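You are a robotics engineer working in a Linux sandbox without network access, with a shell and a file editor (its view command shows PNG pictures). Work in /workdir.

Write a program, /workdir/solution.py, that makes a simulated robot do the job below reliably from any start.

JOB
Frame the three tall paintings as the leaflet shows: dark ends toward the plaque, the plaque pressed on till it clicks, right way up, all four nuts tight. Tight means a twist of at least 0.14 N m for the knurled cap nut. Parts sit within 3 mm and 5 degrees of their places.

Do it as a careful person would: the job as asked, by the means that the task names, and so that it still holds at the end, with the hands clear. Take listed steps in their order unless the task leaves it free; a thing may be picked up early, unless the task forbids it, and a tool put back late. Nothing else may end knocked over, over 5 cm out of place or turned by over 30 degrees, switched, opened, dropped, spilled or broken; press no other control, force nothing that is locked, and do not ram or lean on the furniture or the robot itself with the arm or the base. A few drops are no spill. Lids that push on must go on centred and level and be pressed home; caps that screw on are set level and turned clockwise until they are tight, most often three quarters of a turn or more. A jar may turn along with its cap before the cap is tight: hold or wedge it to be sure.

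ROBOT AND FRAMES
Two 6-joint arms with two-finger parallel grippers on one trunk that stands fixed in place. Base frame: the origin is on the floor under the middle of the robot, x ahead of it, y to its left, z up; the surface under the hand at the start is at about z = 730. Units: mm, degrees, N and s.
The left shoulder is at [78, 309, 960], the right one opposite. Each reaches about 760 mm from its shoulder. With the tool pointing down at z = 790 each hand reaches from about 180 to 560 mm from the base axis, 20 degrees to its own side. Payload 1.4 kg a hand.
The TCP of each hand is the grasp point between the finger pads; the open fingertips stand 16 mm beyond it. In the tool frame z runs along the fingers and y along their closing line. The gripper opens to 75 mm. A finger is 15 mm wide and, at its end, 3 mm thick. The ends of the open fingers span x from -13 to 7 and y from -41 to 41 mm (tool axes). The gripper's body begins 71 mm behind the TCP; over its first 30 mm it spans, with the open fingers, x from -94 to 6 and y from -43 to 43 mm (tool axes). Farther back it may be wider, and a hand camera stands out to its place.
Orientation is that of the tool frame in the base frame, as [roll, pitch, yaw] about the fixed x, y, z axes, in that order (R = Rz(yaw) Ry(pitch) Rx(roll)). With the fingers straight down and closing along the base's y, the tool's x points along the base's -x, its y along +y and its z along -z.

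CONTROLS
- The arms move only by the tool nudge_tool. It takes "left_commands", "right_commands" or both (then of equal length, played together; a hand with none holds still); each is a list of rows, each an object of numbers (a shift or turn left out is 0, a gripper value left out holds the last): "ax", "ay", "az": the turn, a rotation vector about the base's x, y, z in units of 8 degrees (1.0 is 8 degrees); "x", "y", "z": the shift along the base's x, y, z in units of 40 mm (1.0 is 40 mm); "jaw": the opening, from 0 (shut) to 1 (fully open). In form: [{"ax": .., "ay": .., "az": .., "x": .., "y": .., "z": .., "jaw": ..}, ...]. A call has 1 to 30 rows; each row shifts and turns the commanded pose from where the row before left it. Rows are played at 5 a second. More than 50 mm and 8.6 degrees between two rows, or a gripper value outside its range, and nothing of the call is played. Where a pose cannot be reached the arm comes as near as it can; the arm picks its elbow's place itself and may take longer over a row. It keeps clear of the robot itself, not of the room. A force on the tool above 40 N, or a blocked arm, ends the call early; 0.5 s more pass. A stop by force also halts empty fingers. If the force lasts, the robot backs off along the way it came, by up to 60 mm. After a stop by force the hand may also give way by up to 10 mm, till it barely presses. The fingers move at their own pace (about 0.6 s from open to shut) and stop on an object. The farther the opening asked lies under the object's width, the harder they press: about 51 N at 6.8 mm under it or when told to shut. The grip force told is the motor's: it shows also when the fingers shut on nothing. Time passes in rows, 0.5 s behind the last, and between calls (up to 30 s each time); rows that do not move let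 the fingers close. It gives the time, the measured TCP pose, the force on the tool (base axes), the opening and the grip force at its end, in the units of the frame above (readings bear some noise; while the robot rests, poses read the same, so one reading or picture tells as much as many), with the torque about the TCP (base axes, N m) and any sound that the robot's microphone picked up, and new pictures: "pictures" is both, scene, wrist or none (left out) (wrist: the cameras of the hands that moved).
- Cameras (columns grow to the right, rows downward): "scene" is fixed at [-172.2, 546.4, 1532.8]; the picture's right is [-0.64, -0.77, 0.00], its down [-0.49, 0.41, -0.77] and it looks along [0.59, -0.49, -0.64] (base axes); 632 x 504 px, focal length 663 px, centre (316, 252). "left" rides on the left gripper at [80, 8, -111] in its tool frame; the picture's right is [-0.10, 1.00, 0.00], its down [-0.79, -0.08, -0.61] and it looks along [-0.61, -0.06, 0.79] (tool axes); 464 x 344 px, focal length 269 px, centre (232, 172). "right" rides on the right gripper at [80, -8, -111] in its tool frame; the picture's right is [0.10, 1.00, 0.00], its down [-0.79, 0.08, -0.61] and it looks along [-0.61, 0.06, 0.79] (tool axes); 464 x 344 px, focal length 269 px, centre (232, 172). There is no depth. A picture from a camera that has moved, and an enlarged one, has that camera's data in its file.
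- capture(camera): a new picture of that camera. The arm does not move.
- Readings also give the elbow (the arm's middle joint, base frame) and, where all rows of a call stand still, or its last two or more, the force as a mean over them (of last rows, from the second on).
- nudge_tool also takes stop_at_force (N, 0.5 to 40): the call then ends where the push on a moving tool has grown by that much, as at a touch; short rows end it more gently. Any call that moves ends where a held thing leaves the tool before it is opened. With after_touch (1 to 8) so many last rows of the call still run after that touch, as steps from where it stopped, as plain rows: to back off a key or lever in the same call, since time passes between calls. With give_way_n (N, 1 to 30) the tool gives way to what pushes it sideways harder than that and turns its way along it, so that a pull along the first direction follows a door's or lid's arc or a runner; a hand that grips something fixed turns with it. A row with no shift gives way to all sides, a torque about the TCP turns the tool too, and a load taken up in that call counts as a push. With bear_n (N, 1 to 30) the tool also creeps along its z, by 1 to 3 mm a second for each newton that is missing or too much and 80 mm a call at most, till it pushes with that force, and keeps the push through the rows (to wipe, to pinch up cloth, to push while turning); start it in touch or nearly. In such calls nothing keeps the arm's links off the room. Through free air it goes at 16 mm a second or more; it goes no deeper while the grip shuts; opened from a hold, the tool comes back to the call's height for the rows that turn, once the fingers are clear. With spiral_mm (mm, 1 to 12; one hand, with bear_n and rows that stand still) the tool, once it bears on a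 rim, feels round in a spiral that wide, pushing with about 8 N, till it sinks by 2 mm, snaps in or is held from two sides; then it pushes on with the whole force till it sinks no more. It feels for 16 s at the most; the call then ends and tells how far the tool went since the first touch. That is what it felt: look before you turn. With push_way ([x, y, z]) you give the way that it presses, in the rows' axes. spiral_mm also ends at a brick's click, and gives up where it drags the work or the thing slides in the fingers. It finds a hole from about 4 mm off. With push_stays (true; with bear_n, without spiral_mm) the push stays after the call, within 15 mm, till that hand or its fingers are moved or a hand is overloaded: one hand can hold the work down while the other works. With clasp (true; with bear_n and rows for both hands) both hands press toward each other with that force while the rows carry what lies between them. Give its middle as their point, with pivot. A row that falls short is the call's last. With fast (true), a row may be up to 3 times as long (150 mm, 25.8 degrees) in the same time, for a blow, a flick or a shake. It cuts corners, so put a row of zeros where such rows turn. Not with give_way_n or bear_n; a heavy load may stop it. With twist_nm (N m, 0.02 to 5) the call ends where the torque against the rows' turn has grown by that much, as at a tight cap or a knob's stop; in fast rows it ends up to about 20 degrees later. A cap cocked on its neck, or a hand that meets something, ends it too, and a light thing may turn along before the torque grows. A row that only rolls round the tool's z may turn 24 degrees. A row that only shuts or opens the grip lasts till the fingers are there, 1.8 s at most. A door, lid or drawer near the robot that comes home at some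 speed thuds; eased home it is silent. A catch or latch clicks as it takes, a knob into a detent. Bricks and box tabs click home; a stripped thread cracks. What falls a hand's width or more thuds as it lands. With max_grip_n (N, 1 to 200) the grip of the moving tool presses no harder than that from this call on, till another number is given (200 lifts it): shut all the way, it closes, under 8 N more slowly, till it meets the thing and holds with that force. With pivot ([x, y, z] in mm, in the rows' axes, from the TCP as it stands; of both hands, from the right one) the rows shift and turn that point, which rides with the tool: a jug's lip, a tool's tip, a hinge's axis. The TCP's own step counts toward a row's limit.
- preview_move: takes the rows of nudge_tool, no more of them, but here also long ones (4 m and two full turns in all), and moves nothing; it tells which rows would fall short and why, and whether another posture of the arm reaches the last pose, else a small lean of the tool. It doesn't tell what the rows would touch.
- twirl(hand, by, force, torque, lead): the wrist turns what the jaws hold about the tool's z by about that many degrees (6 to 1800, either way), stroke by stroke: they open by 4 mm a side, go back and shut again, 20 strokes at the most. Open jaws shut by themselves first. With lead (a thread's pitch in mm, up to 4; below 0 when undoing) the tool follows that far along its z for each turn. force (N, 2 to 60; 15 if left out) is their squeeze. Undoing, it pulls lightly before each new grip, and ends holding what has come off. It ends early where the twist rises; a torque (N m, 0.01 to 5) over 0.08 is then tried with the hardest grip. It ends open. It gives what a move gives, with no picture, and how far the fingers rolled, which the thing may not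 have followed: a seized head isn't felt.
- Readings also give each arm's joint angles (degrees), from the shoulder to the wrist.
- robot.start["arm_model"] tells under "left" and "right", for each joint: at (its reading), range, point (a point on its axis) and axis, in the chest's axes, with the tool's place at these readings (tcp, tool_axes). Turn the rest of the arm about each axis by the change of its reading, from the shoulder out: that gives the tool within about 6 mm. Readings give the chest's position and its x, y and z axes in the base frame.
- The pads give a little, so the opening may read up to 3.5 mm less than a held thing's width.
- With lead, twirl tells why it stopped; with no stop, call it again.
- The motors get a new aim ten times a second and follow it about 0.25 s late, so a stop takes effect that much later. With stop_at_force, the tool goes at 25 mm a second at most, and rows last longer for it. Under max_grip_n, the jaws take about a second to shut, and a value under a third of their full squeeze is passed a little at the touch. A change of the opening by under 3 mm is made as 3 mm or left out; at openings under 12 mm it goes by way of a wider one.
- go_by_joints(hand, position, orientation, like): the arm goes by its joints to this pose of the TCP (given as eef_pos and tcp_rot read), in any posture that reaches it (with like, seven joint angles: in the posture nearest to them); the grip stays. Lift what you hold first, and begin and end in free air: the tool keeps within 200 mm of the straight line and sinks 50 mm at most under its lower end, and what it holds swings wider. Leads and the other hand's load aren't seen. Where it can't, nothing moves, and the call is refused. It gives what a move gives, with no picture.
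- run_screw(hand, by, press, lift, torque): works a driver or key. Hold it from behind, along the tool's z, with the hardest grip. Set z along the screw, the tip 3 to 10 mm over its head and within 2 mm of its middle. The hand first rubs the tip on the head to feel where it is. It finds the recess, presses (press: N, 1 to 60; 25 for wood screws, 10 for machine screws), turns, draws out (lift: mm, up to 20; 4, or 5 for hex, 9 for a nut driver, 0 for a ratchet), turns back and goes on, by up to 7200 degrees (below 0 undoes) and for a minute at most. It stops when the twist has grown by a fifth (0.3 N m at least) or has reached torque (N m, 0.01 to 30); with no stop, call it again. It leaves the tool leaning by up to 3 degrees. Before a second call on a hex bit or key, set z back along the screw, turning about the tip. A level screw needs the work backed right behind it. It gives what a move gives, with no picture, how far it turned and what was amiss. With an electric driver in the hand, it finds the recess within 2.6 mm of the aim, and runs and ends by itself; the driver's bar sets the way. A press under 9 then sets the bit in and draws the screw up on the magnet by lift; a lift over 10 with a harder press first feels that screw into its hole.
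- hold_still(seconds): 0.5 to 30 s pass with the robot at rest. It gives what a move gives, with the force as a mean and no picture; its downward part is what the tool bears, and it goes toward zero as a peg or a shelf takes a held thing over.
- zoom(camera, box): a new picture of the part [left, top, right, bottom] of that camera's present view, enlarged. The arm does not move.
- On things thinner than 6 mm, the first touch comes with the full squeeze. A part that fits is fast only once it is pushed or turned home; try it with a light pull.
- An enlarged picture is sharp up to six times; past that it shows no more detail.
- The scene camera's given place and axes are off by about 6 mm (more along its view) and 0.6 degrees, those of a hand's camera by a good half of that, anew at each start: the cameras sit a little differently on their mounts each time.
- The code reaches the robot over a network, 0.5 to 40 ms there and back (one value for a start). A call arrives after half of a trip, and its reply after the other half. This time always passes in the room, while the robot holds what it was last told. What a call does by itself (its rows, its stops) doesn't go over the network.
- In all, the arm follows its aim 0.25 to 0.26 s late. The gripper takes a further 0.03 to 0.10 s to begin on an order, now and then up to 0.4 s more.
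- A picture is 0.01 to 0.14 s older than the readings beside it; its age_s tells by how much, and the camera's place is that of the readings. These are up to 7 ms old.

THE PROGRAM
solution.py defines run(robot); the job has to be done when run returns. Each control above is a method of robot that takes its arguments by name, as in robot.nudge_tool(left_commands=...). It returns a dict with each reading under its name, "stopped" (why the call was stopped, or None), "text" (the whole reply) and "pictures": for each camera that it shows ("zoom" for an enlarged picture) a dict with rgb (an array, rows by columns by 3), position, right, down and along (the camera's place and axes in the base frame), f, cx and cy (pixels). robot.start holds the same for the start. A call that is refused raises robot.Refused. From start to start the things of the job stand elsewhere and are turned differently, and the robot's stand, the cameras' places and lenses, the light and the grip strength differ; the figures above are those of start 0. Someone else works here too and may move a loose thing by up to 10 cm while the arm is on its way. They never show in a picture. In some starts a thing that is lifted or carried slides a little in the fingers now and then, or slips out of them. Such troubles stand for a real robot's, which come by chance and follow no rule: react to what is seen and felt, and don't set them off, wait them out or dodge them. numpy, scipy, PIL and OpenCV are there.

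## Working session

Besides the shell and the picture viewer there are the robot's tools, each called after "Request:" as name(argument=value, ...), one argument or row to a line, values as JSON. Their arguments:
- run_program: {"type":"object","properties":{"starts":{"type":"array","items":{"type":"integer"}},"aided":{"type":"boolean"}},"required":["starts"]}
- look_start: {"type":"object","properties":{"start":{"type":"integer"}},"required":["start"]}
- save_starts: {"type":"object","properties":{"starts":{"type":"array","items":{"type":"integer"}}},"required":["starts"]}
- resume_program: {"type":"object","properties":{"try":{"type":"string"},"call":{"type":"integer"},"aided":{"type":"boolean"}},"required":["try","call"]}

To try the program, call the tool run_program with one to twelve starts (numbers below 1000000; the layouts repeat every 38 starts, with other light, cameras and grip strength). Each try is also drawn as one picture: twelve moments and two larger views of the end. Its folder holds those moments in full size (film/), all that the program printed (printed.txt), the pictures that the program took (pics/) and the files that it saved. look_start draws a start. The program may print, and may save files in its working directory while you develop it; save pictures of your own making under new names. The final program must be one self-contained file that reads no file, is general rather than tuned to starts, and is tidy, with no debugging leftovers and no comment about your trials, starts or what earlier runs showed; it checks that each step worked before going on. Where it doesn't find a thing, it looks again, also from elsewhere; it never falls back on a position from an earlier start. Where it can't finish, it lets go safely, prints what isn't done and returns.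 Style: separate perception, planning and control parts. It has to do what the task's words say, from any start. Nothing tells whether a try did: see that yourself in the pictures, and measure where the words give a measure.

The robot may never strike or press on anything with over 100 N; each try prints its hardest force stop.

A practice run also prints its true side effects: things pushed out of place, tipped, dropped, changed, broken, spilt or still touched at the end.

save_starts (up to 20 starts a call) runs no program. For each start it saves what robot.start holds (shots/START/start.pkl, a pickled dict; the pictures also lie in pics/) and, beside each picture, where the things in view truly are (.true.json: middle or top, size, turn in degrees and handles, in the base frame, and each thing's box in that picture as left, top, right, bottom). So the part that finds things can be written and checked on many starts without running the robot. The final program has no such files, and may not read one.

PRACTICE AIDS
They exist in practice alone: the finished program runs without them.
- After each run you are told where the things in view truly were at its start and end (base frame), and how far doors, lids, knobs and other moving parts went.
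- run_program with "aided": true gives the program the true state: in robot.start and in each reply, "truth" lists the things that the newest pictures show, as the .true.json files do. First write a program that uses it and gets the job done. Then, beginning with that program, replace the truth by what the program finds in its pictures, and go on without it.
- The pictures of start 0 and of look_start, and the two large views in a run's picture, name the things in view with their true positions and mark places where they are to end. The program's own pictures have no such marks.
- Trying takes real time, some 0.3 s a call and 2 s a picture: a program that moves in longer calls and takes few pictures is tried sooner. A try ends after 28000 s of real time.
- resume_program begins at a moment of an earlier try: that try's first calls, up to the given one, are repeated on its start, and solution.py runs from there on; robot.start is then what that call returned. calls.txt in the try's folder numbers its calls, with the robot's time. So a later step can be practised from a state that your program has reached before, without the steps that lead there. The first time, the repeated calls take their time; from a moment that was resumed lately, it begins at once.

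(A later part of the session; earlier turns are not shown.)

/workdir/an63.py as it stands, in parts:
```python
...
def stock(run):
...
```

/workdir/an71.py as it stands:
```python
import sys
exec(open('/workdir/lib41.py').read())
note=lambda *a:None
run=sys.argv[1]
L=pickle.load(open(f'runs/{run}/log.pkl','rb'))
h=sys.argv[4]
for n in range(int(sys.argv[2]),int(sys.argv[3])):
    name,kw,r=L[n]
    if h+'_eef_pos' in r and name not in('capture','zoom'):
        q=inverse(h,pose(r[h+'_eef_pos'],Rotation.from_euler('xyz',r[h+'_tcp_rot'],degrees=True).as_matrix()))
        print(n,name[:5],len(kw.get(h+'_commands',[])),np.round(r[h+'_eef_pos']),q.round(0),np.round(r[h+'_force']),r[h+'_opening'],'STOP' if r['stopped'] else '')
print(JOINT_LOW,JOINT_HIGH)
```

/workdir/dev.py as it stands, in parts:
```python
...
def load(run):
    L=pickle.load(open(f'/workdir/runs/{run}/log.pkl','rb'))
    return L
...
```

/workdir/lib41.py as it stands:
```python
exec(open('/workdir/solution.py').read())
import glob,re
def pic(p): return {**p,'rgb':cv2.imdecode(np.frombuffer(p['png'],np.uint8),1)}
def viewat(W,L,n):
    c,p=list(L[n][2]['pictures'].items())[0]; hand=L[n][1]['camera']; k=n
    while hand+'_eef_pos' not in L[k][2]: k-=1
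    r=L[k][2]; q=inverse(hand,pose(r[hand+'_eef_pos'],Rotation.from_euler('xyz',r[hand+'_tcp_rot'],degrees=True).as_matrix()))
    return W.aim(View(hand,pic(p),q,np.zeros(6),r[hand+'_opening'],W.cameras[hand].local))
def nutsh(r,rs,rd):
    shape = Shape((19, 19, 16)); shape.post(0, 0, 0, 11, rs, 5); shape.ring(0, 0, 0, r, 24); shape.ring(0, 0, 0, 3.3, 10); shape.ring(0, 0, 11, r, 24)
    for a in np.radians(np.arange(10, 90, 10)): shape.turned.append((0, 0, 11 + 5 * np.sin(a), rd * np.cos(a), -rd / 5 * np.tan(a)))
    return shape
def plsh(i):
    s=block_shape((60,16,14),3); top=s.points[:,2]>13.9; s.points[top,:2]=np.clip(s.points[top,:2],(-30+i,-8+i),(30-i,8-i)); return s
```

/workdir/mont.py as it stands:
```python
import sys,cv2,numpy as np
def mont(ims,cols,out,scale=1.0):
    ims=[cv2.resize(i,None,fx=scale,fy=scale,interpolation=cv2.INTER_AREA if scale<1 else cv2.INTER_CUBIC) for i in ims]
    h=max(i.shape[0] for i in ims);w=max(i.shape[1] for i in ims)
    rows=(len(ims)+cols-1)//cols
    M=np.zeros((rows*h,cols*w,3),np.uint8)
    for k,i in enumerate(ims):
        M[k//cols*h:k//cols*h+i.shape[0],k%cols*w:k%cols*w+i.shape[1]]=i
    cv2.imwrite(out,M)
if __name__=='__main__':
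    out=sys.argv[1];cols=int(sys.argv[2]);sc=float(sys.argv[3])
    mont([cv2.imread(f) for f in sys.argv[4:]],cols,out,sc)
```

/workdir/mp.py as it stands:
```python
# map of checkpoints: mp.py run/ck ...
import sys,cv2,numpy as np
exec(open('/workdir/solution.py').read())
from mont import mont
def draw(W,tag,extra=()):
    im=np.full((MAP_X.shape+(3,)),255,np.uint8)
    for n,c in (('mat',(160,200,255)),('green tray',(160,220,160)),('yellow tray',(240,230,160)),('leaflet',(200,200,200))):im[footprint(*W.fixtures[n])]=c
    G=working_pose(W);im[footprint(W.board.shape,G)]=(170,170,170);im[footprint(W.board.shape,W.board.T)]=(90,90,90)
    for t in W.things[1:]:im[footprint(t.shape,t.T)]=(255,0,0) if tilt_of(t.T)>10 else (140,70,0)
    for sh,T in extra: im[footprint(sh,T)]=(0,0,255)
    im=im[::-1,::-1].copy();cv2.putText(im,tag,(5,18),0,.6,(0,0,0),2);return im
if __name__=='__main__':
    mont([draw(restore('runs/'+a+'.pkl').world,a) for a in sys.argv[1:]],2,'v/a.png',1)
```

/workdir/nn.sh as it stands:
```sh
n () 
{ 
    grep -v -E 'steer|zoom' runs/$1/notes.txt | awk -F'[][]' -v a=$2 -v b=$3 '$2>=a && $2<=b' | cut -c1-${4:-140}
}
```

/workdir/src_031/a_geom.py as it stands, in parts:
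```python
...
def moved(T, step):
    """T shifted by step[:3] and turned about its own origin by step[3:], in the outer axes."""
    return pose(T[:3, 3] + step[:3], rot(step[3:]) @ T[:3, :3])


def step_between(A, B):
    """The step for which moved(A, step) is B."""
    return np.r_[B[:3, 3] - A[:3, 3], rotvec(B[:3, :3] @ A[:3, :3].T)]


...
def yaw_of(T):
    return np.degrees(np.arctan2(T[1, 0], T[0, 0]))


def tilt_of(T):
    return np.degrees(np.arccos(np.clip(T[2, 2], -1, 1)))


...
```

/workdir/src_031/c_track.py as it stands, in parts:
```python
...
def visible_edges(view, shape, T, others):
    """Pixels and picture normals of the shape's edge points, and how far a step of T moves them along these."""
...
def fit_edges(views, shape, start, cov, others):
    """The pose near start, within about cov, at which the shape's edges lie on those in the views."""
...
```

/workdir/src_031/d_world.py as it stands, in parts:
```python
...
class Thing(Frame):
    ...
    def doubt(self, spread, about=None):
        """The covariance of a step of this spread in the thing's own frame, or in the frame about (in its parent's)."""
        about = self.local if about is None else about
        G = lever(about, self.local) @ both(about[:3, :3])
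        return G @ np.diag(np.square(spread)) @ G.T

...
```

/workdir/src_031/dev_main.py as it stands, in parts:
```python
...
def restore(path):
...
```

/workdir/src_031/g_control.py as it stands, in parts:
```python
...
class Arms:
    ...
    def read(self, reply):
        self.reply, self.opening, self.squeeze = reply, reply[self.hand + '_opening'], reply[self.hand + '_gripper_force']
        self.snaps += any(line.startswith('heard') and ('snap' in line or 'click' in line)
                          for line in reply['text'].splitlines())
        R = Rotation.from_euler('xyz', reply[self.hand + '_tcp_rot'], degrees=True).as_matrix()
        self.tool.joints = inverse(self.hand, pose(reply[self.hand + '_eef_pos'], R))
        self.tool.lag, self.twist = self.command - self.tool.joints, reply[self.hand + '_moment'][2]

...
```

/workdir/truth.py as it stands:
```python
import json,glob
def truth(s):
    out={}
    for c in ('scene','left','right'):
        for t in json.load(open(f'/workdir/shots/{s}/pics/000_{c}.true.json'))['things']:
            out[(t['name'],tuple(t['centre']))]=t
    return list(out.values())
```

View /workdir/v/a.png

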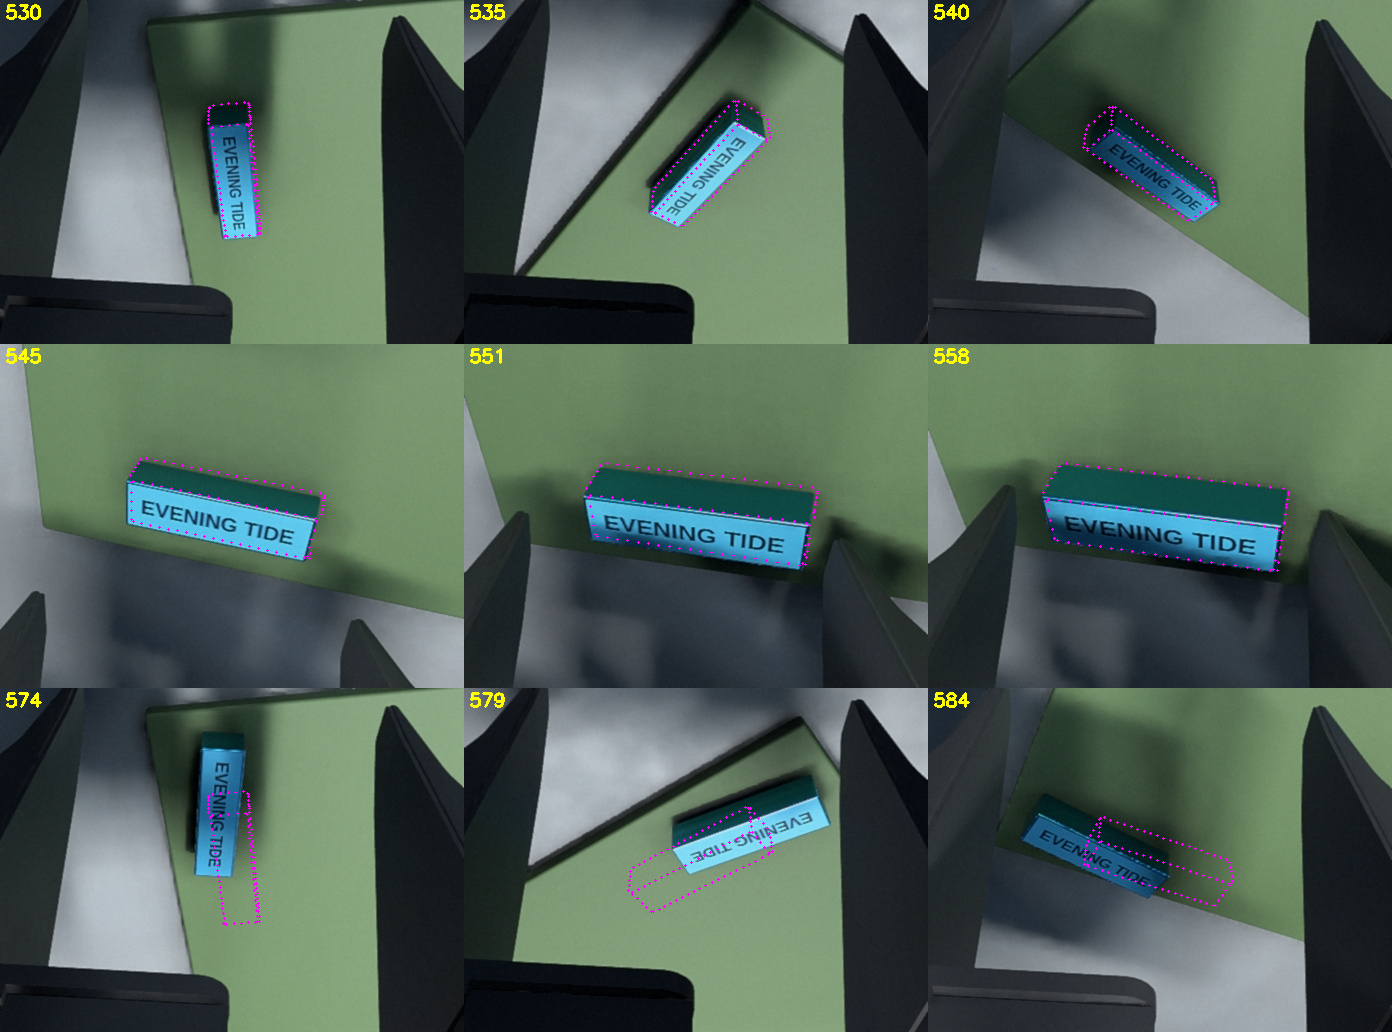

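```bash
cd /workdir; cat src/c_track.py; cat > an77.py <<'E'
import sys
exec(open('/workdir/lib41.py').read())
note=lambda *a:None
from mont import mont
run='031_start67'
L=pickle.load(open(f'runs/{run}/log.pkl','rb'))
job=restore(f'runs/{run}/ck_525.pkl');W=job.world
t=[t for t in W.things if t.kind=='plaque'][0]; print(t.middle,yaw_of(t.T))
ims=[]
for n in (544,545,550,551,557,558):
    v=viewat(W,L,n); im=np.uint8(np.clip(v.rgb,0,255))[...,::-1].copy()
    a=fit_edges([v],t.shape,t.T,t.doubt((2,2,1,.5,.5,1)),[]); b=fit_edges([v],t.shape,t.T,t.doubt((5,5,1,.5,.5,4)),[])
    print(n,round(a.match,2),a.count,step_between(t.T,a.T),round(b.match,2),step_between(t.T,b.T))
    T2=moved(t.T,np.array([-4.92,0.73,-0.61,-0.96,-0.79,-6.76]))
    for u in visible_edges(v,t.shape,T2,[])[0]: cv2.circle(im,tuple(u.round().astype(int)),1,(255,0,255),-1)
    cv2.putText(im,str(n),(5,18),0,.6,(0,255,255),2);ims.append(im)
mont(ims,3,'/workdir/v/a.png',1.0)
E
python3 an77.py; python3 an71.py 031_start67 541 564 right
```

```text
# ======================================================================
# Perception: fitting a shape's edges to pictures
# ======================================================================


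class View:
    """A wrist picture with the arm's state when it was taken. World.aim gives it its camera pose, T."""

    def __init__(self, hand, picture, joints, lag, opening, mount):
        self.hand, self.joints, self.lag, self.opening = hand, joints, lag, opening
        self.rgb = np.asarray(picture['rgb'], np.float32)
        self.f, self.centre = picture['f'], np.array([picture['cx'], picture['cy']]) - 0.5
        self.size = np.array(self.rgb.shape[1::-1])
        self.mask_hand(mount)

    def mask_hand(self, mount):
        """Marks what the hand hides, given the camera's pose on it."""
        self.T, self.clear = mount, np.ones(self.rgb.shape[:2], np.uint8)
        fingers = finger_sections(self.opening)
        for piece in [PALM] + [finger[k:k + 2].reshape(-1, 3) for finger in fingers for k in range(len(finger) - 1)]:
            cv2.fillConvexPoly(self.clear, cv2.convexHull(self.project(piece)[0].round().astype(np.int32)), 0)
        self.clear = cv2.erode(self.clear, np.ones((int(self.f / 70) | 1,) * 2))

    def project(self, points):
        c = (points - self.T[:3, 3]) @ self.T[:3, :3]
        return self.centre + self.f * c[..., :2] / np.maximum(c[..., 2:], 1.0), c[..., 2]

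    def shows(self, points):
        """Which points lie inside the picture and not behind the hand."""
        uv, depth = self.project(points)
        inside = ((uv >= 3) & (uv <= self.size - 4)).all(axis=-1) & (depth > 30)
        pixel = np.clip(uv, 0, self.size - 1).round().astype(int)
        return inside & (self.clear[pixel[..., 1], pixel[..., 0]] > 0)

    def sample(self, uv, image=None):
        uv = np.asarray(uv, np.float32)
        return cv2.remap(self.rgb if image is None else image, uv[..., 0], uv[..., 1], cv2.INTER_LINEAR,
                         borderMode=cv2.BORDER_REPLICATE)


def edge_candidates(view, uv, normal, reach, keep=4):
    """Offsets (pixels along normal) and strengths of the colour edges near the points uv."""
    steps = np.arange(-reach - 2, reach + 3)
    line = uv[:, None] + steps[:, None] * normal[:, None]
    tangent = (normal @ [[0, 1], [-1, 0]])[:, None]
    strips = [view.sample(line + k * tangent) for k in (-2, -1, 0, 1, 2)]
    profile = sum(strips) / 5
    across = np.linalg.norm(profile[:, 2:] - profile[:, :-2], axis=2) / 2
    along = np.linalg.norm(strips[4] + strips[3] - strips[1] - strips[0], axis=2)[:, 2:-2] / 6
    before, here, after = across[:, :-2], across[:, 1:-1], across[:, 2:]
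    floor = 2.0 + 0.035 * np.linalg.norm(profile, axis=2)[:, 2:-2]
    strength = np.where((here > before) & (here >= after), here ** 2 / (here ** 2 + floor ** 2 + 6 * along ** 2), 0)
    offset = steps[2:-2] + 0.5 * (before - after) / np.minimum(before - 2 * here + after, -1e-6)
    best = np.argsort(-strength, axis=1)[:, :keep]
    return np.take_along_axis(offset, best, 1), np.take_along_axis(strength, best, 1)


def unhidden(view, points, bodies):
    """Which points the view shows past the bodies, a list of (shape, pose)."""
    shown = view.shows(points)
    for shape, T in bodies:
        if shown.any():
            back = inv(T)
            shown[shown] = ~shape.hides(apply(back, points[shown]), apply(back, view.T[:3, 3]))
    return shown


def visible_edges(view, shape, T, others):
    """Pixels and picture normals of the shape's edge points, and how far a step of T moves them along these."""
    points, tangents = shape.edges(apply(inv(T), view.T[:3, 3]))
    points, tangents = apply(T, points), tangents @ T[:3, :3].T
    uv, depth = view.project(points)
    run = view.project(points + 0.1 * tangents)[0] - uv
    length = np.linalg.norm(run, axis=1)
    keep = unhidden(view, points, [(shape, T)] + others) & (length * depth > 0.02 * view.f)
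    normal = (run[keep] / length[keep, None]) @ [[0, -1], [1, 0]]
    slope = np.c_[normal, -(normal * (uv[keep] - view.centre)).sum(1) / view.f]
    gradient = slope * (view.f / depth[keep, None]) @ view.T[:3, :3].T
    return uv[keep], normal, np.c_[gradient, np.radians(np.cross(points[keep] - T[:3, 3], gradient))]


def settle(J, offset, strength, steps, pull, info, widths):
    """Moves each trial step towards the nearest agreement with the edges, through ever narrower tolerances."""
    outer = (J[:, :, None] * J[:, None]).reshape(len(J), 36)
    for width in widths:
        miss = offset[None] - (steps @ J.T)[:, :, None]
        share = strength * np.exp(-0.5 * (miss / width) ** 2)
        total = share.sum(2)
        weight = 0.5 / (total + 0.15) / width ** 2
        H = ((total * weight) @ outer).reshape(-1, 6, 6) + info
        b = ((share * miss).sum(2) * weight) @ J - (steps + pull) @ info
        steps = steps + np.linalg.solve(H, b[..., None])[..., 0]
    miss = offset[None] - (steps @ J.T)[:, :, None]
    return steps, (strength * np.exp(-0.5 * (miss / widths[-1]) ** 2)).max(2), H


class Fit(NamedTuple):
    T: np.ndarray
    cov: np.ndarray
    match: float
    count: int


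def fit_edges(views, shape, start, cov, others):
    """The pose near start, within about cov, at which the shape's edges lie on those in the views."""
    info, T = np.linalg.inv(cov), start
    for stage in range(3):
        edges = [(view, *visible_edges(view, shape, T, others)) for view in views]
        edges = [e for e in edges if len(e[1]) >= 6]
        if not edges:
            return Fit(start, cov, 0.0, 0)
        J = np.concatenate([e[3] for e in edges])
        doubt = np.sqrt(((J @ cov) * J).sum(1).max()) if stage == 0 else 0.0
        reach = int(np.clip(2.5 * doubt, 5, 45))
        found = [edge_candidates(view, uv, normal, reach, 4 if reach < 20 else 6) for view, uv, normal, _ in edges]
        offset, strength = (np.concatenate(part) for part in zip(*found))
        steps, widths = np.zeros((1, 6)), (1.5, 1, 1)
        if doubt > 1:
            trials = np.random.default_rng(0).multivariate_normal(np.zeros(6), cov, int(min(8 * doubt, 100)))
            steps, widths = np.r_[steps, trials], np.geomspace(np.clip(doubt / 2, 1.5, 6), 1.3, 8)
            few = slice(None, None, len(J) // 250 + 1)
            J, offset, strength = J[few], offset[few], strength[few]
        pull = step_between(start, T)
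        steps, match, H = settle(J, offset, strength, steps, pull, info, widths)
        best = (match.sum(1) - 0.5 * (((steps + pull) @ info) * (steps + pull)).sum(1)).argmax()
        T = moved(T, steps[best])
    return Fit(T, np.linalg.inv(H[best]), float(match[best].mean()), len(J))
[ 357.76 -355.31  745.4 ] 0.17634485174885153
544 0.7 83 [-0.95 -0.96  0.04 -0.55  0.    0.19] 0.7 [-0.96 -1.   -0.03 -0.55 -0.01  0.24]
545 0.83 83 [-0.95 -1.23  0.01  0.05  0.04  0.11] 0.83 [-0.96 -1.25 -0.04  0.02  0.05  0.12]
550 0.7 90 [-0.84 -1.19  0.35 -0.43  0.11 -0.04] 0.74 [-0.87 -1.37  0.27 -0.21  0.11 -0.34]
551 0.79 90 [-0.69 -1.1   0.67 -0.08  0.03  0.11] 0.79 [-0.71 -1.13  0.64 -0.12  0.05  0.13]
557 0.72 90 [-0.47 -0.25  0.11 -0.09  0.12 -0.26] 0.72 [-0.48 -0.27  0.08 -0.1   0.17 -0.37]
558 0.81 90 [-0.26 -0.03  0.45 -0.25  0.11  0.26] 0.8 [-0.26 -0.01  0.48 -0.25  0.08  0.29]
541 nudge 11 [ 357. -350.  820.] [-10.  29. 107.  57. -14. -76.] [-7.  3.  1.] 75.0 
542 go_by 0 [ 356. -350.  820.] [-10.  29. 106.  57. -14. -77.] [-7.  2.  0.] 75.0 
543 hold_ 0 [ 356. -351.  820.] [-10.  29. 106.  57. -14. -77.] [-6.  2.  0.] 75.0 
546 nudge 7 [ 351. -348.  784.] [-10.  33. 110.  50. -13. -82.] [2. 1. 1.] 75.0 
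549 nudge 5 [ 350. -350.  778.] [-11.  34. 110.  50. -13. -83.] [1. 1. 1.] 75.0 
552 nudge 6 [ 352. -352.  764.] [-11.  36. 110.  47. -13. -83.] [-2.  1.  1.] 75.0 
553 nudge 5 [ 353. -352.  764.] [-11.  36. 110.  47. -13. -84.] [1. 1. 1.] 75.0 
554 nudge 5 [ 353. -350.  764.] [-11.  36. 110.  47. -13. -84.] [ 2. -1.  2.] 75.0 
555 nudge 5 [ 353. -350.  764.] [-11.  36. 111.  47. -13. -84.] [ 1. -1.  2.] 75.0 
556 nudge 5 [ 353. -350.  764.] [-11.  36. 111.  47. -13. -84.] [4. 0. 2.] 75.0 
559 nudge 1 [ 353. -350.  764.] [-11.  36. 111.  47. -13. -84.] [ 3. -0.  1.] 75.0 
560 nudge 2 [ 354. -350.  768.] [-11.  35. 111.  47. -13. -83.] [-0.  0.  0.] 0.0 
561 nudge 1 [ 354. -350.  768.] [-11.  35. 111.  47. -13. -83.] [ 2. -0.  1.] 0.0 
562 nudge 2 [ 354. -350.  768.] [-11.  35. 111.  47. -13. -83.] [-0. -0.  0.] 74.5 
563 nudge 5 [ 356. -351.  776.] [-11.  34. 111.  48. -13. -83.] [ 2. -0.  1.] 74.5 
[-100.  -40.   22.  -84.  -80. -115.] [100. 110. 170.  84.  80. 115.]
```

View /workdir/v/a.png

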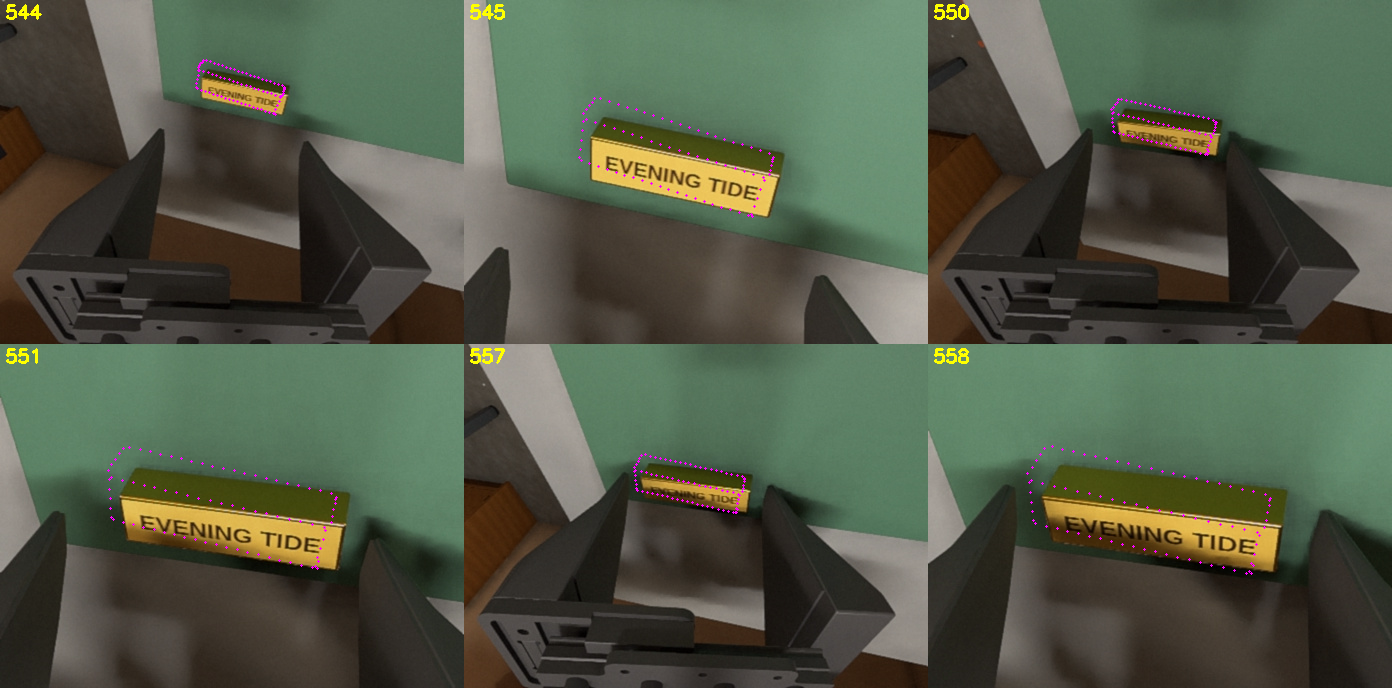

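```bash
cd /workdir; source nn.sh; n 031_start73 0 470 170 | grep -v -E 'ground|follow|align' | head -60; python3 mp.py 031_start73/ck_97 031_start73/ck_167
```

```text
[97] stock True 15
[97] CHECKPOINT stock t 101.9 cpu 26.15
[97] board [538.9  -36.52 730.02] -95.26 [-101.8     0.87   -0.02    0.02   -0.03    5.26]
[109] examine short rail [380.98 132.47 738.81] 90.04 3 0.87 0.84 90.41 [393.2  131.99 738.76]
[109] ===== short rail right False 5.97 [ 521.63 -307.99  747.  ] 90.0
[131] lifted 0.82  [-1.56 -0.46  0.78  0.2 ]
[139] set down [ 3.08  1.96 14.7   0.05 -0.48  0.29]
[145] board [539.47 -36.5  730.04] -95.37 [-102.37    0.86   -0.04    0.03   -0.03    5.37]
[167] board [450.01 -38.74 730.01] -90.65 [-12.9    3.09  -0.01   0.    -0.     0.65]
[167] CHECKPOINT slid t 228.2 cpu 28.65
[171] examine cleat [ 408.55 -217.17  744.55] 0.09 1 0.79 0.79 0.08 [ 409.3  -217.58  737.25]
[171] ===== cleat right True 1.05 50.0 -16 [461.04  24.86 740.  ] 0.01
[190] lifted 0.75  [-0.38  0.78 -1.17  0.  ]
[195] over 0.79 [-0.33  0.99 52.62 -0.48 -0.11 -0.26] [-0.3   0.77 -1.04  0.02]
[204] landed 0.74 [-0.36  0.25  5.05 -0.26 -0.33  0.13] [-0.38  0.74 -1.44  0.03]
[207] sink 0.77 [-0.77  0.22  0.2  -0.27 -0.11  0.01] [-0.37  0.73 -1.47  0.03]
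[218] seated? 0.79 [-0.21  0.12  0.31 -0.02  0.04 -0.07]
[218] CHECKPOINT cleat t 290.3 cpu 30.56
[222] examine cleat [ 460.37 -353.85  744.65] 0.11 1 0.83 0.84 0.18 [ 461.53 -353.8   737.1 ]
[222] ===== cleat right True 0.73 50.0 -8 [460.4  -39.48 740.09] 0.01
[239] lifted 0.82  [-1.11 -0.55 -1.2   0.11]
[244] over 0.84 [ 0.02 -1.66 52.27  0.14  0.08 -0.09] [-1.05 -0.43 -1.14  0.09]
[250] landed 0.82 [-0.13 -0.32  7.5   0.01  0.65 -0.05] [-1.12 -0.4  -1.27  0.08]
[252] shaken 0.82 [-0.08 -0.32  0.66 -0.1   0.57 -0.05] [-1.19 -0.39 -1.44  0.09]
[263] seated? 0.8 [-0.23 -0.17  0.07  0.15 -0.06 -0.06]
[263] CHECKPOINT cleat t 344.9 cpu 32.45
[449] found cleat [589.74 588.84 734.26] 1.83 True
[466] examine cleat [589.84 588.71 734.34] 1.82 3 0.23 0.23 1.51 [588.78 588.75 716.4 ]
```

View /workdir/runs/031_start73/film.png

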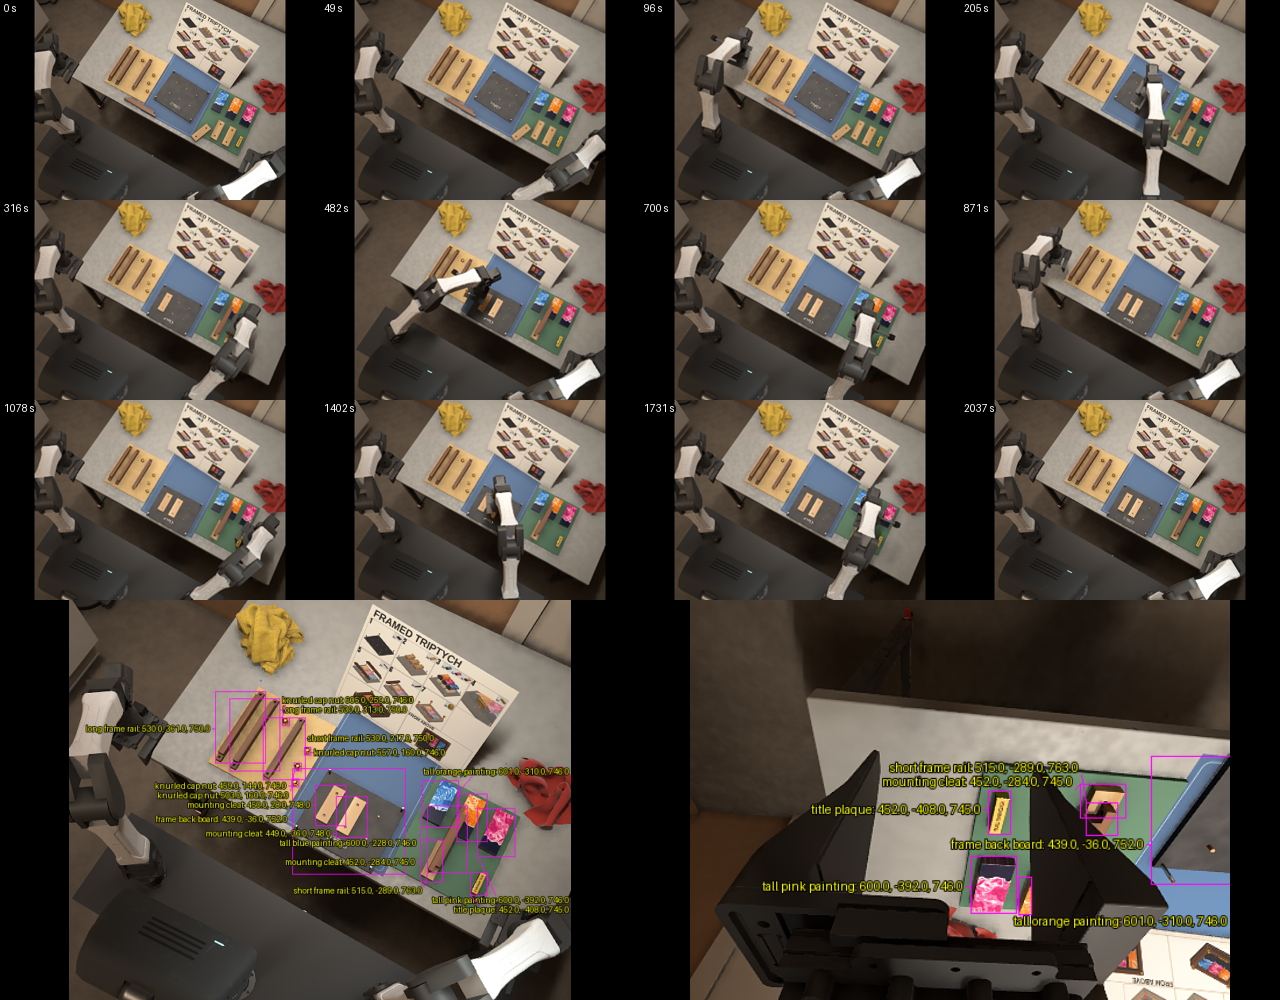

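```bash
cd /workdir; cat an60.py; cat an63.py; python3 - <<'E'
exec(open('/workdir/lib41.py').read())
job=restore('runs/031_start73/ck_97.pkl');W=job.world
for t in W.things: print(t.kind,t.middle,round(yaw_of(t.T)),round(tilt_of(t.T)))
from truth import truth
for t in truth(35): print(t['name'],t['centre'],t['yaw'],t['tilt'])
E
```

```text
exec(open('lib41.py').read()); note=lambda *a:None
import sys
run=sys.argv[1]
job=restore(f'runs/{run}/ck_97.pkl');W=job.world
for t in W.things: print(t.kind,t.middle,round(yaw_of(t.T)),round(tilt_of(t.T)))
L=pickle.load(open(f'runs/{run}/log.pkl','rb'))
ns=[n for n in range(1,98) if L[n][0]=='capture']
views=[viewat(W,L,n) for n in ns]
from mont import mont
T=TableMap(views,20,W.casts)
pts=np.dstack([MAP_X,MAP_Y,np.full_like(MAP_X,TABLE_Z+20)]);tot=0;w=1e-9
for v in views:
    ray=pts-v.T[:3,3];wt=v.shows(pts)*(ray[...,2]**2/(ray**2).sum(2))**6
    tot=tot+v.sample(v.project(pts)[0])*wt[...,None];w=w+wt
ims=[np.uint8(tot/w[...,None])[::-1,::-1].copy()]
for k in ('orange painting','cleat'): ims.append(cv2.cvtColor(np.uint8(255*T.likeness(k))[::-1,::-1].copy(),cv2.COLOR_GRAY2RGB))
ims=[cv2.resize(i[60:300,330:],None,fx=1.3,fy=1.3)[...,::-1] for i in ims]
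mont(ims,3,'v/a.png',1)
print(W.casts)
# offline: redo the stock from a run's pictures, then play the planner through with ideal moves
exec(open('lib41.py').read()); note=lambda *a:None
import sys
from truth import truth
KIND={'frame back board':'board','mounting cleat':'cleat','tall orange painting':'orange painting','tall pink painting':'pink painting','tall blue painting':'blue painting','title plaque':'plaque','long frame rail':'long rail','short frame rail':'short rail','knurled cap nut':'nut'}
def lean_of(g):return -round(np.degrees(np.arcsin(g.local[2,0])))
def stock(run):
    L=pickle.load(open(f'runs/{run}/log.pkl','rb'));ck=min(int(re.findall(r'ck_(\d+)',p)[0]) for p in glob.glob(f'runs/{run}/ck_*.pkl'))
    W=World();V=[]
    for n in range(1,min(ck,98)):
        if L[n][0]=='capture':
            v=viewat(W,L,n);k=n
            while L[k][0]!='go_by_joints':k-=1
            a=L[k][1];v.lag=inverse(v.hand,pose(a['position'],Rotation.from_euler('xyz',a['orientation'],degrees=True).as_matrix()))-v.joints;V.append(v)
    class A: pass
    lo=Lookout(W,None);lo.survey=lambda shift=0:[] if shift else V
    assert lo.take_stock()
    s=int(run.split('start')[1]);TT=[(KIND[t['name']],np.array(t['centre']),t['tilt']) for t in truth(s%38) if t['name'] in KIND]
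    for k,c,tilt in TT:
        m=[t for t in W.things if t.kind==k and np.linalg.norm(t.middle-c)<28]
        if not m: print('MISSING',k,c,tilt,end='; ')
        elif abs(tilt_of(m[0].T)-tilt)>12: print('TILT',k,round(tilt_of(m[0].T)),tilt,end='; ')
    return W
def land(t,leg,W):
    if leg.taker:
        t.local=leg.goal;l=plan_rest(W,t,[leg.taker],as_it_lies(t))
        if not l: print('NOASIDE',end=' ');t.local=flat_pose(400,250,738,0)
        else: t.local=l.goal
    else: t.local=leg.goal if tilt_of(leg.goal)<1 or tilt_of(leg.goal)>45 else flat_pose(*leg.goal[:2,3],lowest(t.kind,leg.goal),yaw_of(leg.goal))
def play(W):
    G=working_pose(W);way=board_hull(W.board.T,G)
    for t in W.loose_parts():
        if Scene.gap([(shape, inv(T)) for shape, T in way], apply(t.T, t.shape.points) * (1, 1, 0) + EZ * (TABLE_Z + 5)) < 5:
            leg=plan_rest(W,t,Scene(W,t).picks(),as_it_lies(t),keep_out=way);print('CLEAR',t.kind,leg and (leg.goal[:2,3].round(),round(leg.cost,1)),end=' ')
            if leg: t.local=leg.goal
    leg=plan_slide(W,G);print('B',W.board.T[:2,3].round(),'->',G[:2,3].round(),round(yaw_of(G)),leg and (leg.grasp.hand[0],lean_of(leg.grasp)),end=' | ')
    W.board.local=G
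    for slot in SLOTS:
        c=[t for t in W.loose_parts() if t.kind==slot.kind]
        if not c:print('none',end=' ');continue
        g=W.board.T@slot.local;t=min(c,key=lambda t:turn_of(t,g));print(slot.kind[:2],end=':')
        for k in range(5):
            leg,final=plan_leg(W,t,slot)
            if leg is None:print('FAIL',t.middle.round(),end=' ');break
            print(f'{leg.grasp.hand[0]}{lean_of(leg.grasp)}'+(f'({leg.cost:.0f})' if leg.cost>(3 if final else 5) else ''),end=' ' if final else 'H' if leg.taker else '>')
            if final:break
            t.relayed=upright(t);land(t,leg,W)
        t.parent,t.local=W.board,slot.local
        if slot.kind=='nut':
            p=plan_stroke(W,t);print('S'+(f'{p[0].hand[0]}{lean_of(p[0])}/{p[1]}' if p else 'FAIL'),end=' ')
for run in sys.argv[1:]:
    t0=time.time();print(run,end=' ');f=f'/tmp/W_{run}.pkl'
    if os.environ.get('OLD') and os.path.exists(f): W=pickle.load(open(f,'rb'))
    else: W=stock(run);pickle.dump(W,open(f,'wb'))
    play(W);print('t',round(time.time()-t0),flush=True)
board [538.91 -36.52 735.02] -95 0
pink painting [ 608.79 -398.27  746.07] -1 0
blue painting [ 609.41 -233.48  746.26] 0 0
cleat [ 460.22 -353.65  744.79] -1 0
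cleat [ 408.33 -217.04  744.65] 157 0
orange painting [ 465.33 -659.5   738.  ] 179 0
long rail [544.32 359.01 749.92] 0 0
long rail [543.96 310.84 750.08] 0 0
short rail [543.52 214.31 749.85] 0 0
short rail [380.99 132.44 738.82] 88 90
plaque [ 459.96 -411.78  744.94] -1 0
nut [570.5 156.3 746. ] 0 0
nut [619.76 255.69 746.03] 0 0
nut [516.01 156.8  746.04] 0 0
nut [472.05 141.11 745.86] 0 0
frame back board [528.0, -33.0, 752.0] -95.0 0
mounting cleat [399.0, -214.0, 745.0] 68.0 0
tall orange painting [600.0, -310.0, 746.0] -90.0 0
mounting cleat [452.0, -284.0, 745.0] -90.0 0
tall pink painting [600.0, -392.0, 746.0] -90.0 0
mounting cleat [452.0, -350.0, 745.0] -90.0 0
tall blue painting [600.0, -228.0, 746.0] -90.0 0
long frame rail [530.0, 361.0, 750.0] 0.0 0
short frame rail [369.0, 134.0, 739.0] 89.0 90
long frame rail [530.0, 313.0, 750.0] 0.0 0
short frame rail [530.0, 217.0, 750.0] 0.0 0
title plaque [452.0, -408.0, 745.0] 0.0 0
knurled cap nut [459.0, 144.0, 746.0] -94.0 0
knurled cap nut [503.0, 160.0, 746.0] -90.0 0
knurled cap nut [557.0, 160.0, 746.0] -90.0 0
knurled cap nut [605.0, 259.0, 746.0] -140.0 0
```

```bash
cd /workdir; python3 an60.py 031_start73 | tail -1; cat > an78.py <<'E'
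exec(open('lib41.py').read()); note=lambda *a:None
import sys
src=open('an63.py').read(); exec(src[src.index('import sys'):src.index('for run in sys.argv')])
_id=identify
def identify(views,kind,place,others,ground):
    r=_id(views,kind,place,others,ground)
    if kind in ('cleat','orange painting'): print(kind,np.round(place),round(r[0],2),r[1][:3,3],round(tilt_of(r[1])))
    return r
_dd=drop_double
def drop_double(world,views,thing):
    a=list(world.things);_dd(world,views,thing)
    for t in a:
        if t not in world.things: print('DROPPED',t.kind,t.middle,'for',thing.kind,thing.middle)
stock(sys.argv[1])
E
python3 an78.py 031_start73
```

```text
{'left': array([ 0.05, -0.01, -0.03], dtype=float32), 'right': array([ 0.07, -0.  , -0.06], dtype=float32)}
cleat [ 460. -354.    0.] 0.82 [ 460.71 -353.07  736.8 ] 0
cleat [ 406. -216.  158.] 0.79 [ 408.13 -216.91  737.85] 0
cleat [496. 332.   0.] 0.31 [495.46 340.86 732.  ] 1
cleat [618. 334.   0.] 0.4 [616.   347.75 748.5 ] 14
cleat [464. 286.   0.] 0.18 [462.88 288.74 722.75] 1
orange painting [ 536. -658.    0.] 0.39 [ 537.46 -660.85  728.77] 1
orange painting [ 424. -656.    0.] 0.51 [ 426.46 -658.99  730.26] 1
orange painting [ 612. -316.  175.] 0.65 [ 609.21 -315.87  738.53] 2
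cleat [494. 332. 178.] 0.29 [497.65 328.05 733.92] 0
cleat [464. 282.   0.] 0.17 [464.19 283.3  731.89] 0
cleat [524. 644.  53.] 0.1 [521.38 642.83 733.8 ] 1
MISSING cleat [ 452. -284.  745.] 0; 
```

View /workdir/v/a.png

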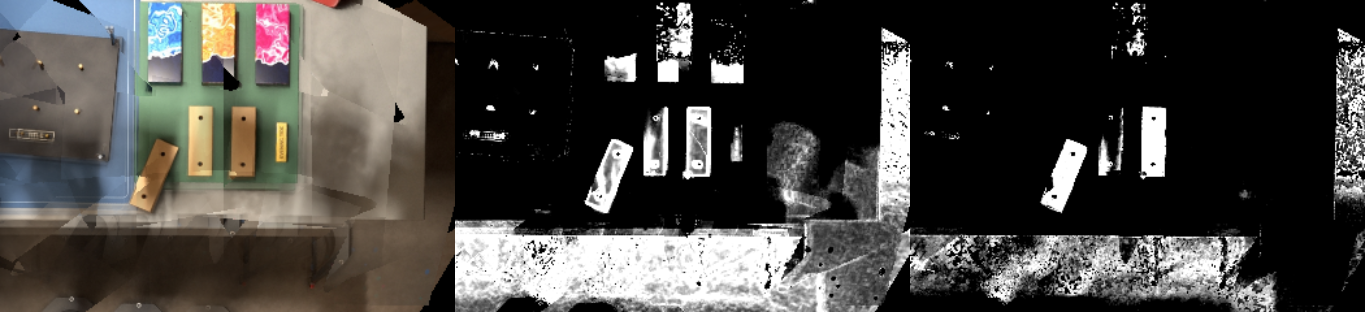

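```bash
cd /workdir; source nn.sh; n 031_start48 200 300 150 | grep -v -E 'ground|align' | head -30; echo; n 031_start48 1540 1620 200 | grep -v -E 'ground|align' | head -24; echo;  n 031_start48 1770 1910 200 | grep -v -E 'ground|align' | head -20; python3 mp.py 031_start48/ck_97 
```

```text
[202] over 0.84 [ 2.69 -2.27 52.58 -0.15 -0.27 -0.3 ] [-1.72 -0.09 -1.41  0.09]
[215] landed 0.87 [-0.2  -0.24  7.52  0.19  0.54  0.16] [-1.85 -0.28 -1.84  0.07]
[217] shaken 0.85 [-0.14 -0.23  0.94  0.09  0.43  0.19] [-1.86 -0.24 -1.99  0.07]
[228] seated? 0.75 [-0.17 -0.07  0.17  0.26 -0.07  0.13]
[228] CHECKPOINT cleat t 290.6 cpu 32.58
[232] examine cleat [ 354.09 -241.72  741.75] 3.96 1 0.72 0.68 6.65 [ 354.32 -240.8   735.24]
[232] SETBACK no cleat can be taken
[240] examine cleat [ 354.16 -241.79  741.72] 4.2 1 0.7 0.66 8.11 [ 355.16 -240.88  734.15]
[240] SETBACK no cleat can be taken
[248] examine cleat [ 354.23 -241.81  741.66] 4.43 1 0.73 0.69 7.14 [ 354.72 -240.76  734.59]
[248] SETBACK no cleat can be taken
[256] examine cleat [ 354.27 -241.83  741.61] 4.63 1 0.71 0.66 7.76 [ 354.55 -240.99  734.65]
[256] SETBACK no cleat can be taken
[264] examine cleat [ 354.33 -241.78  741.56] 4.8 1 0.71 0.66 7.27 [ 355.04 -240.8   734.37]
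[264] SETBACK no cleat can be taken
[272] examine cleat [ 354.37 -241.77  741.5 ] 4.96 1 0.72 0.68 7.32 [ 355.46 -240.85  733.99]
[272] SETBACK no cleat can be taken
[289] examine cleat [ 353.53 -242.36  742.93] 4.01 3 0.64 0.67 0.77 [ 353.13 -242.71  736.69]
[289] ===== cleat right True 0.73 50.0 0 [412.94 -64.83 740.1 ] 0.04
[293] follow 0.79 [ 0.   -0.24  0.   -0.01 -0.03 -0.05]
[295] follow 0.81 [ 0.04 -0.29  0.   -0.02 -0.06 -0.05]
[297] follow 0.83 [ 0.03 -0.23 -0.01 -0.02 -0.09 -0.05]
[299] follow 0.85 [ 0.04 -0.22 -0.02 -0.04 -0.11 -0.05]

[1546] landed 0.54 [ 5.07 -0.01 10.23  0.99 -1.34 -3.76] [ 0.73 -0.38  1.    0.04]
[1546] gauged -1.03 [ 4.95 -0.83  9.22  0.97 -1.33 -3.76]
[1554] landed 0.49 [ 0.41 -0.18  6.31  1.34 -0.23 -1.59] [0.17 0.51 1.23 0.05]
[1560] strokes left 190 0
[1571] stroke 6.13 [0.06] 17.8 -90.77 [0. 0.]
[1585] stroke 6.16 [0.1] 17.1 -91.03 [-0.9   0.12]
[1587] !! nudge_tool None ["left hand out of reach, approached as far as the arm can: row 1 (row 1: the arm can't take that pose from this posture; short by 0.0 mm and 3.0 degrees)"]
[1595] SETBACK the nut isn't seen on its stud
[1602]    jumped board 0.4 0.69 [ 5.7  -4.47  0.71 -0.14 -0.2  -2.85]
[1607]    jumped nut 0.29 0.56 [10.99 -9.25 -2.2   1.26  0.29 -0.03]
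[1612] examine nut [503.75  98.28 777.76] 1.16 2 0.61 0.64 2.4 [503.37  98.03 770.06]
[1612] strokes left 190 -8

[1773] examine nut [281.91 258.4  738.02] 0.06 2 0.61 0.61 1.85 [281.8  258.34 730.74]
[1773] ===== nut left True 0.95 33.0 -8 [ 309.22 -108.96  764.94] 0.06
[1778] follow 0.61 [ 0.05 -0.15  0.05  0.02  0.01  0.  ]
[1781] follow 0.08 [ 0.05 -0.15  0.05  0.02  0.01  0.  ]
[1781] SETBACK the nut is no longer where it was
[1798] examine nut [281.89 258.25 738.06] 0.05 2 0.07 0.13 94.25 [269.99 271.86 742.28]
[1803] !! nudge_tool None ["left hand out of reach, approached as far as the arm can: row 6 (row 6: the arm would meet the robot's body; short by 5.0 mm and 3.0 degrees)"]
[1805] SETBACK the arm got stuck on its way
[1902] found nut [272.23 287.39 737.95] 1.1 True
```

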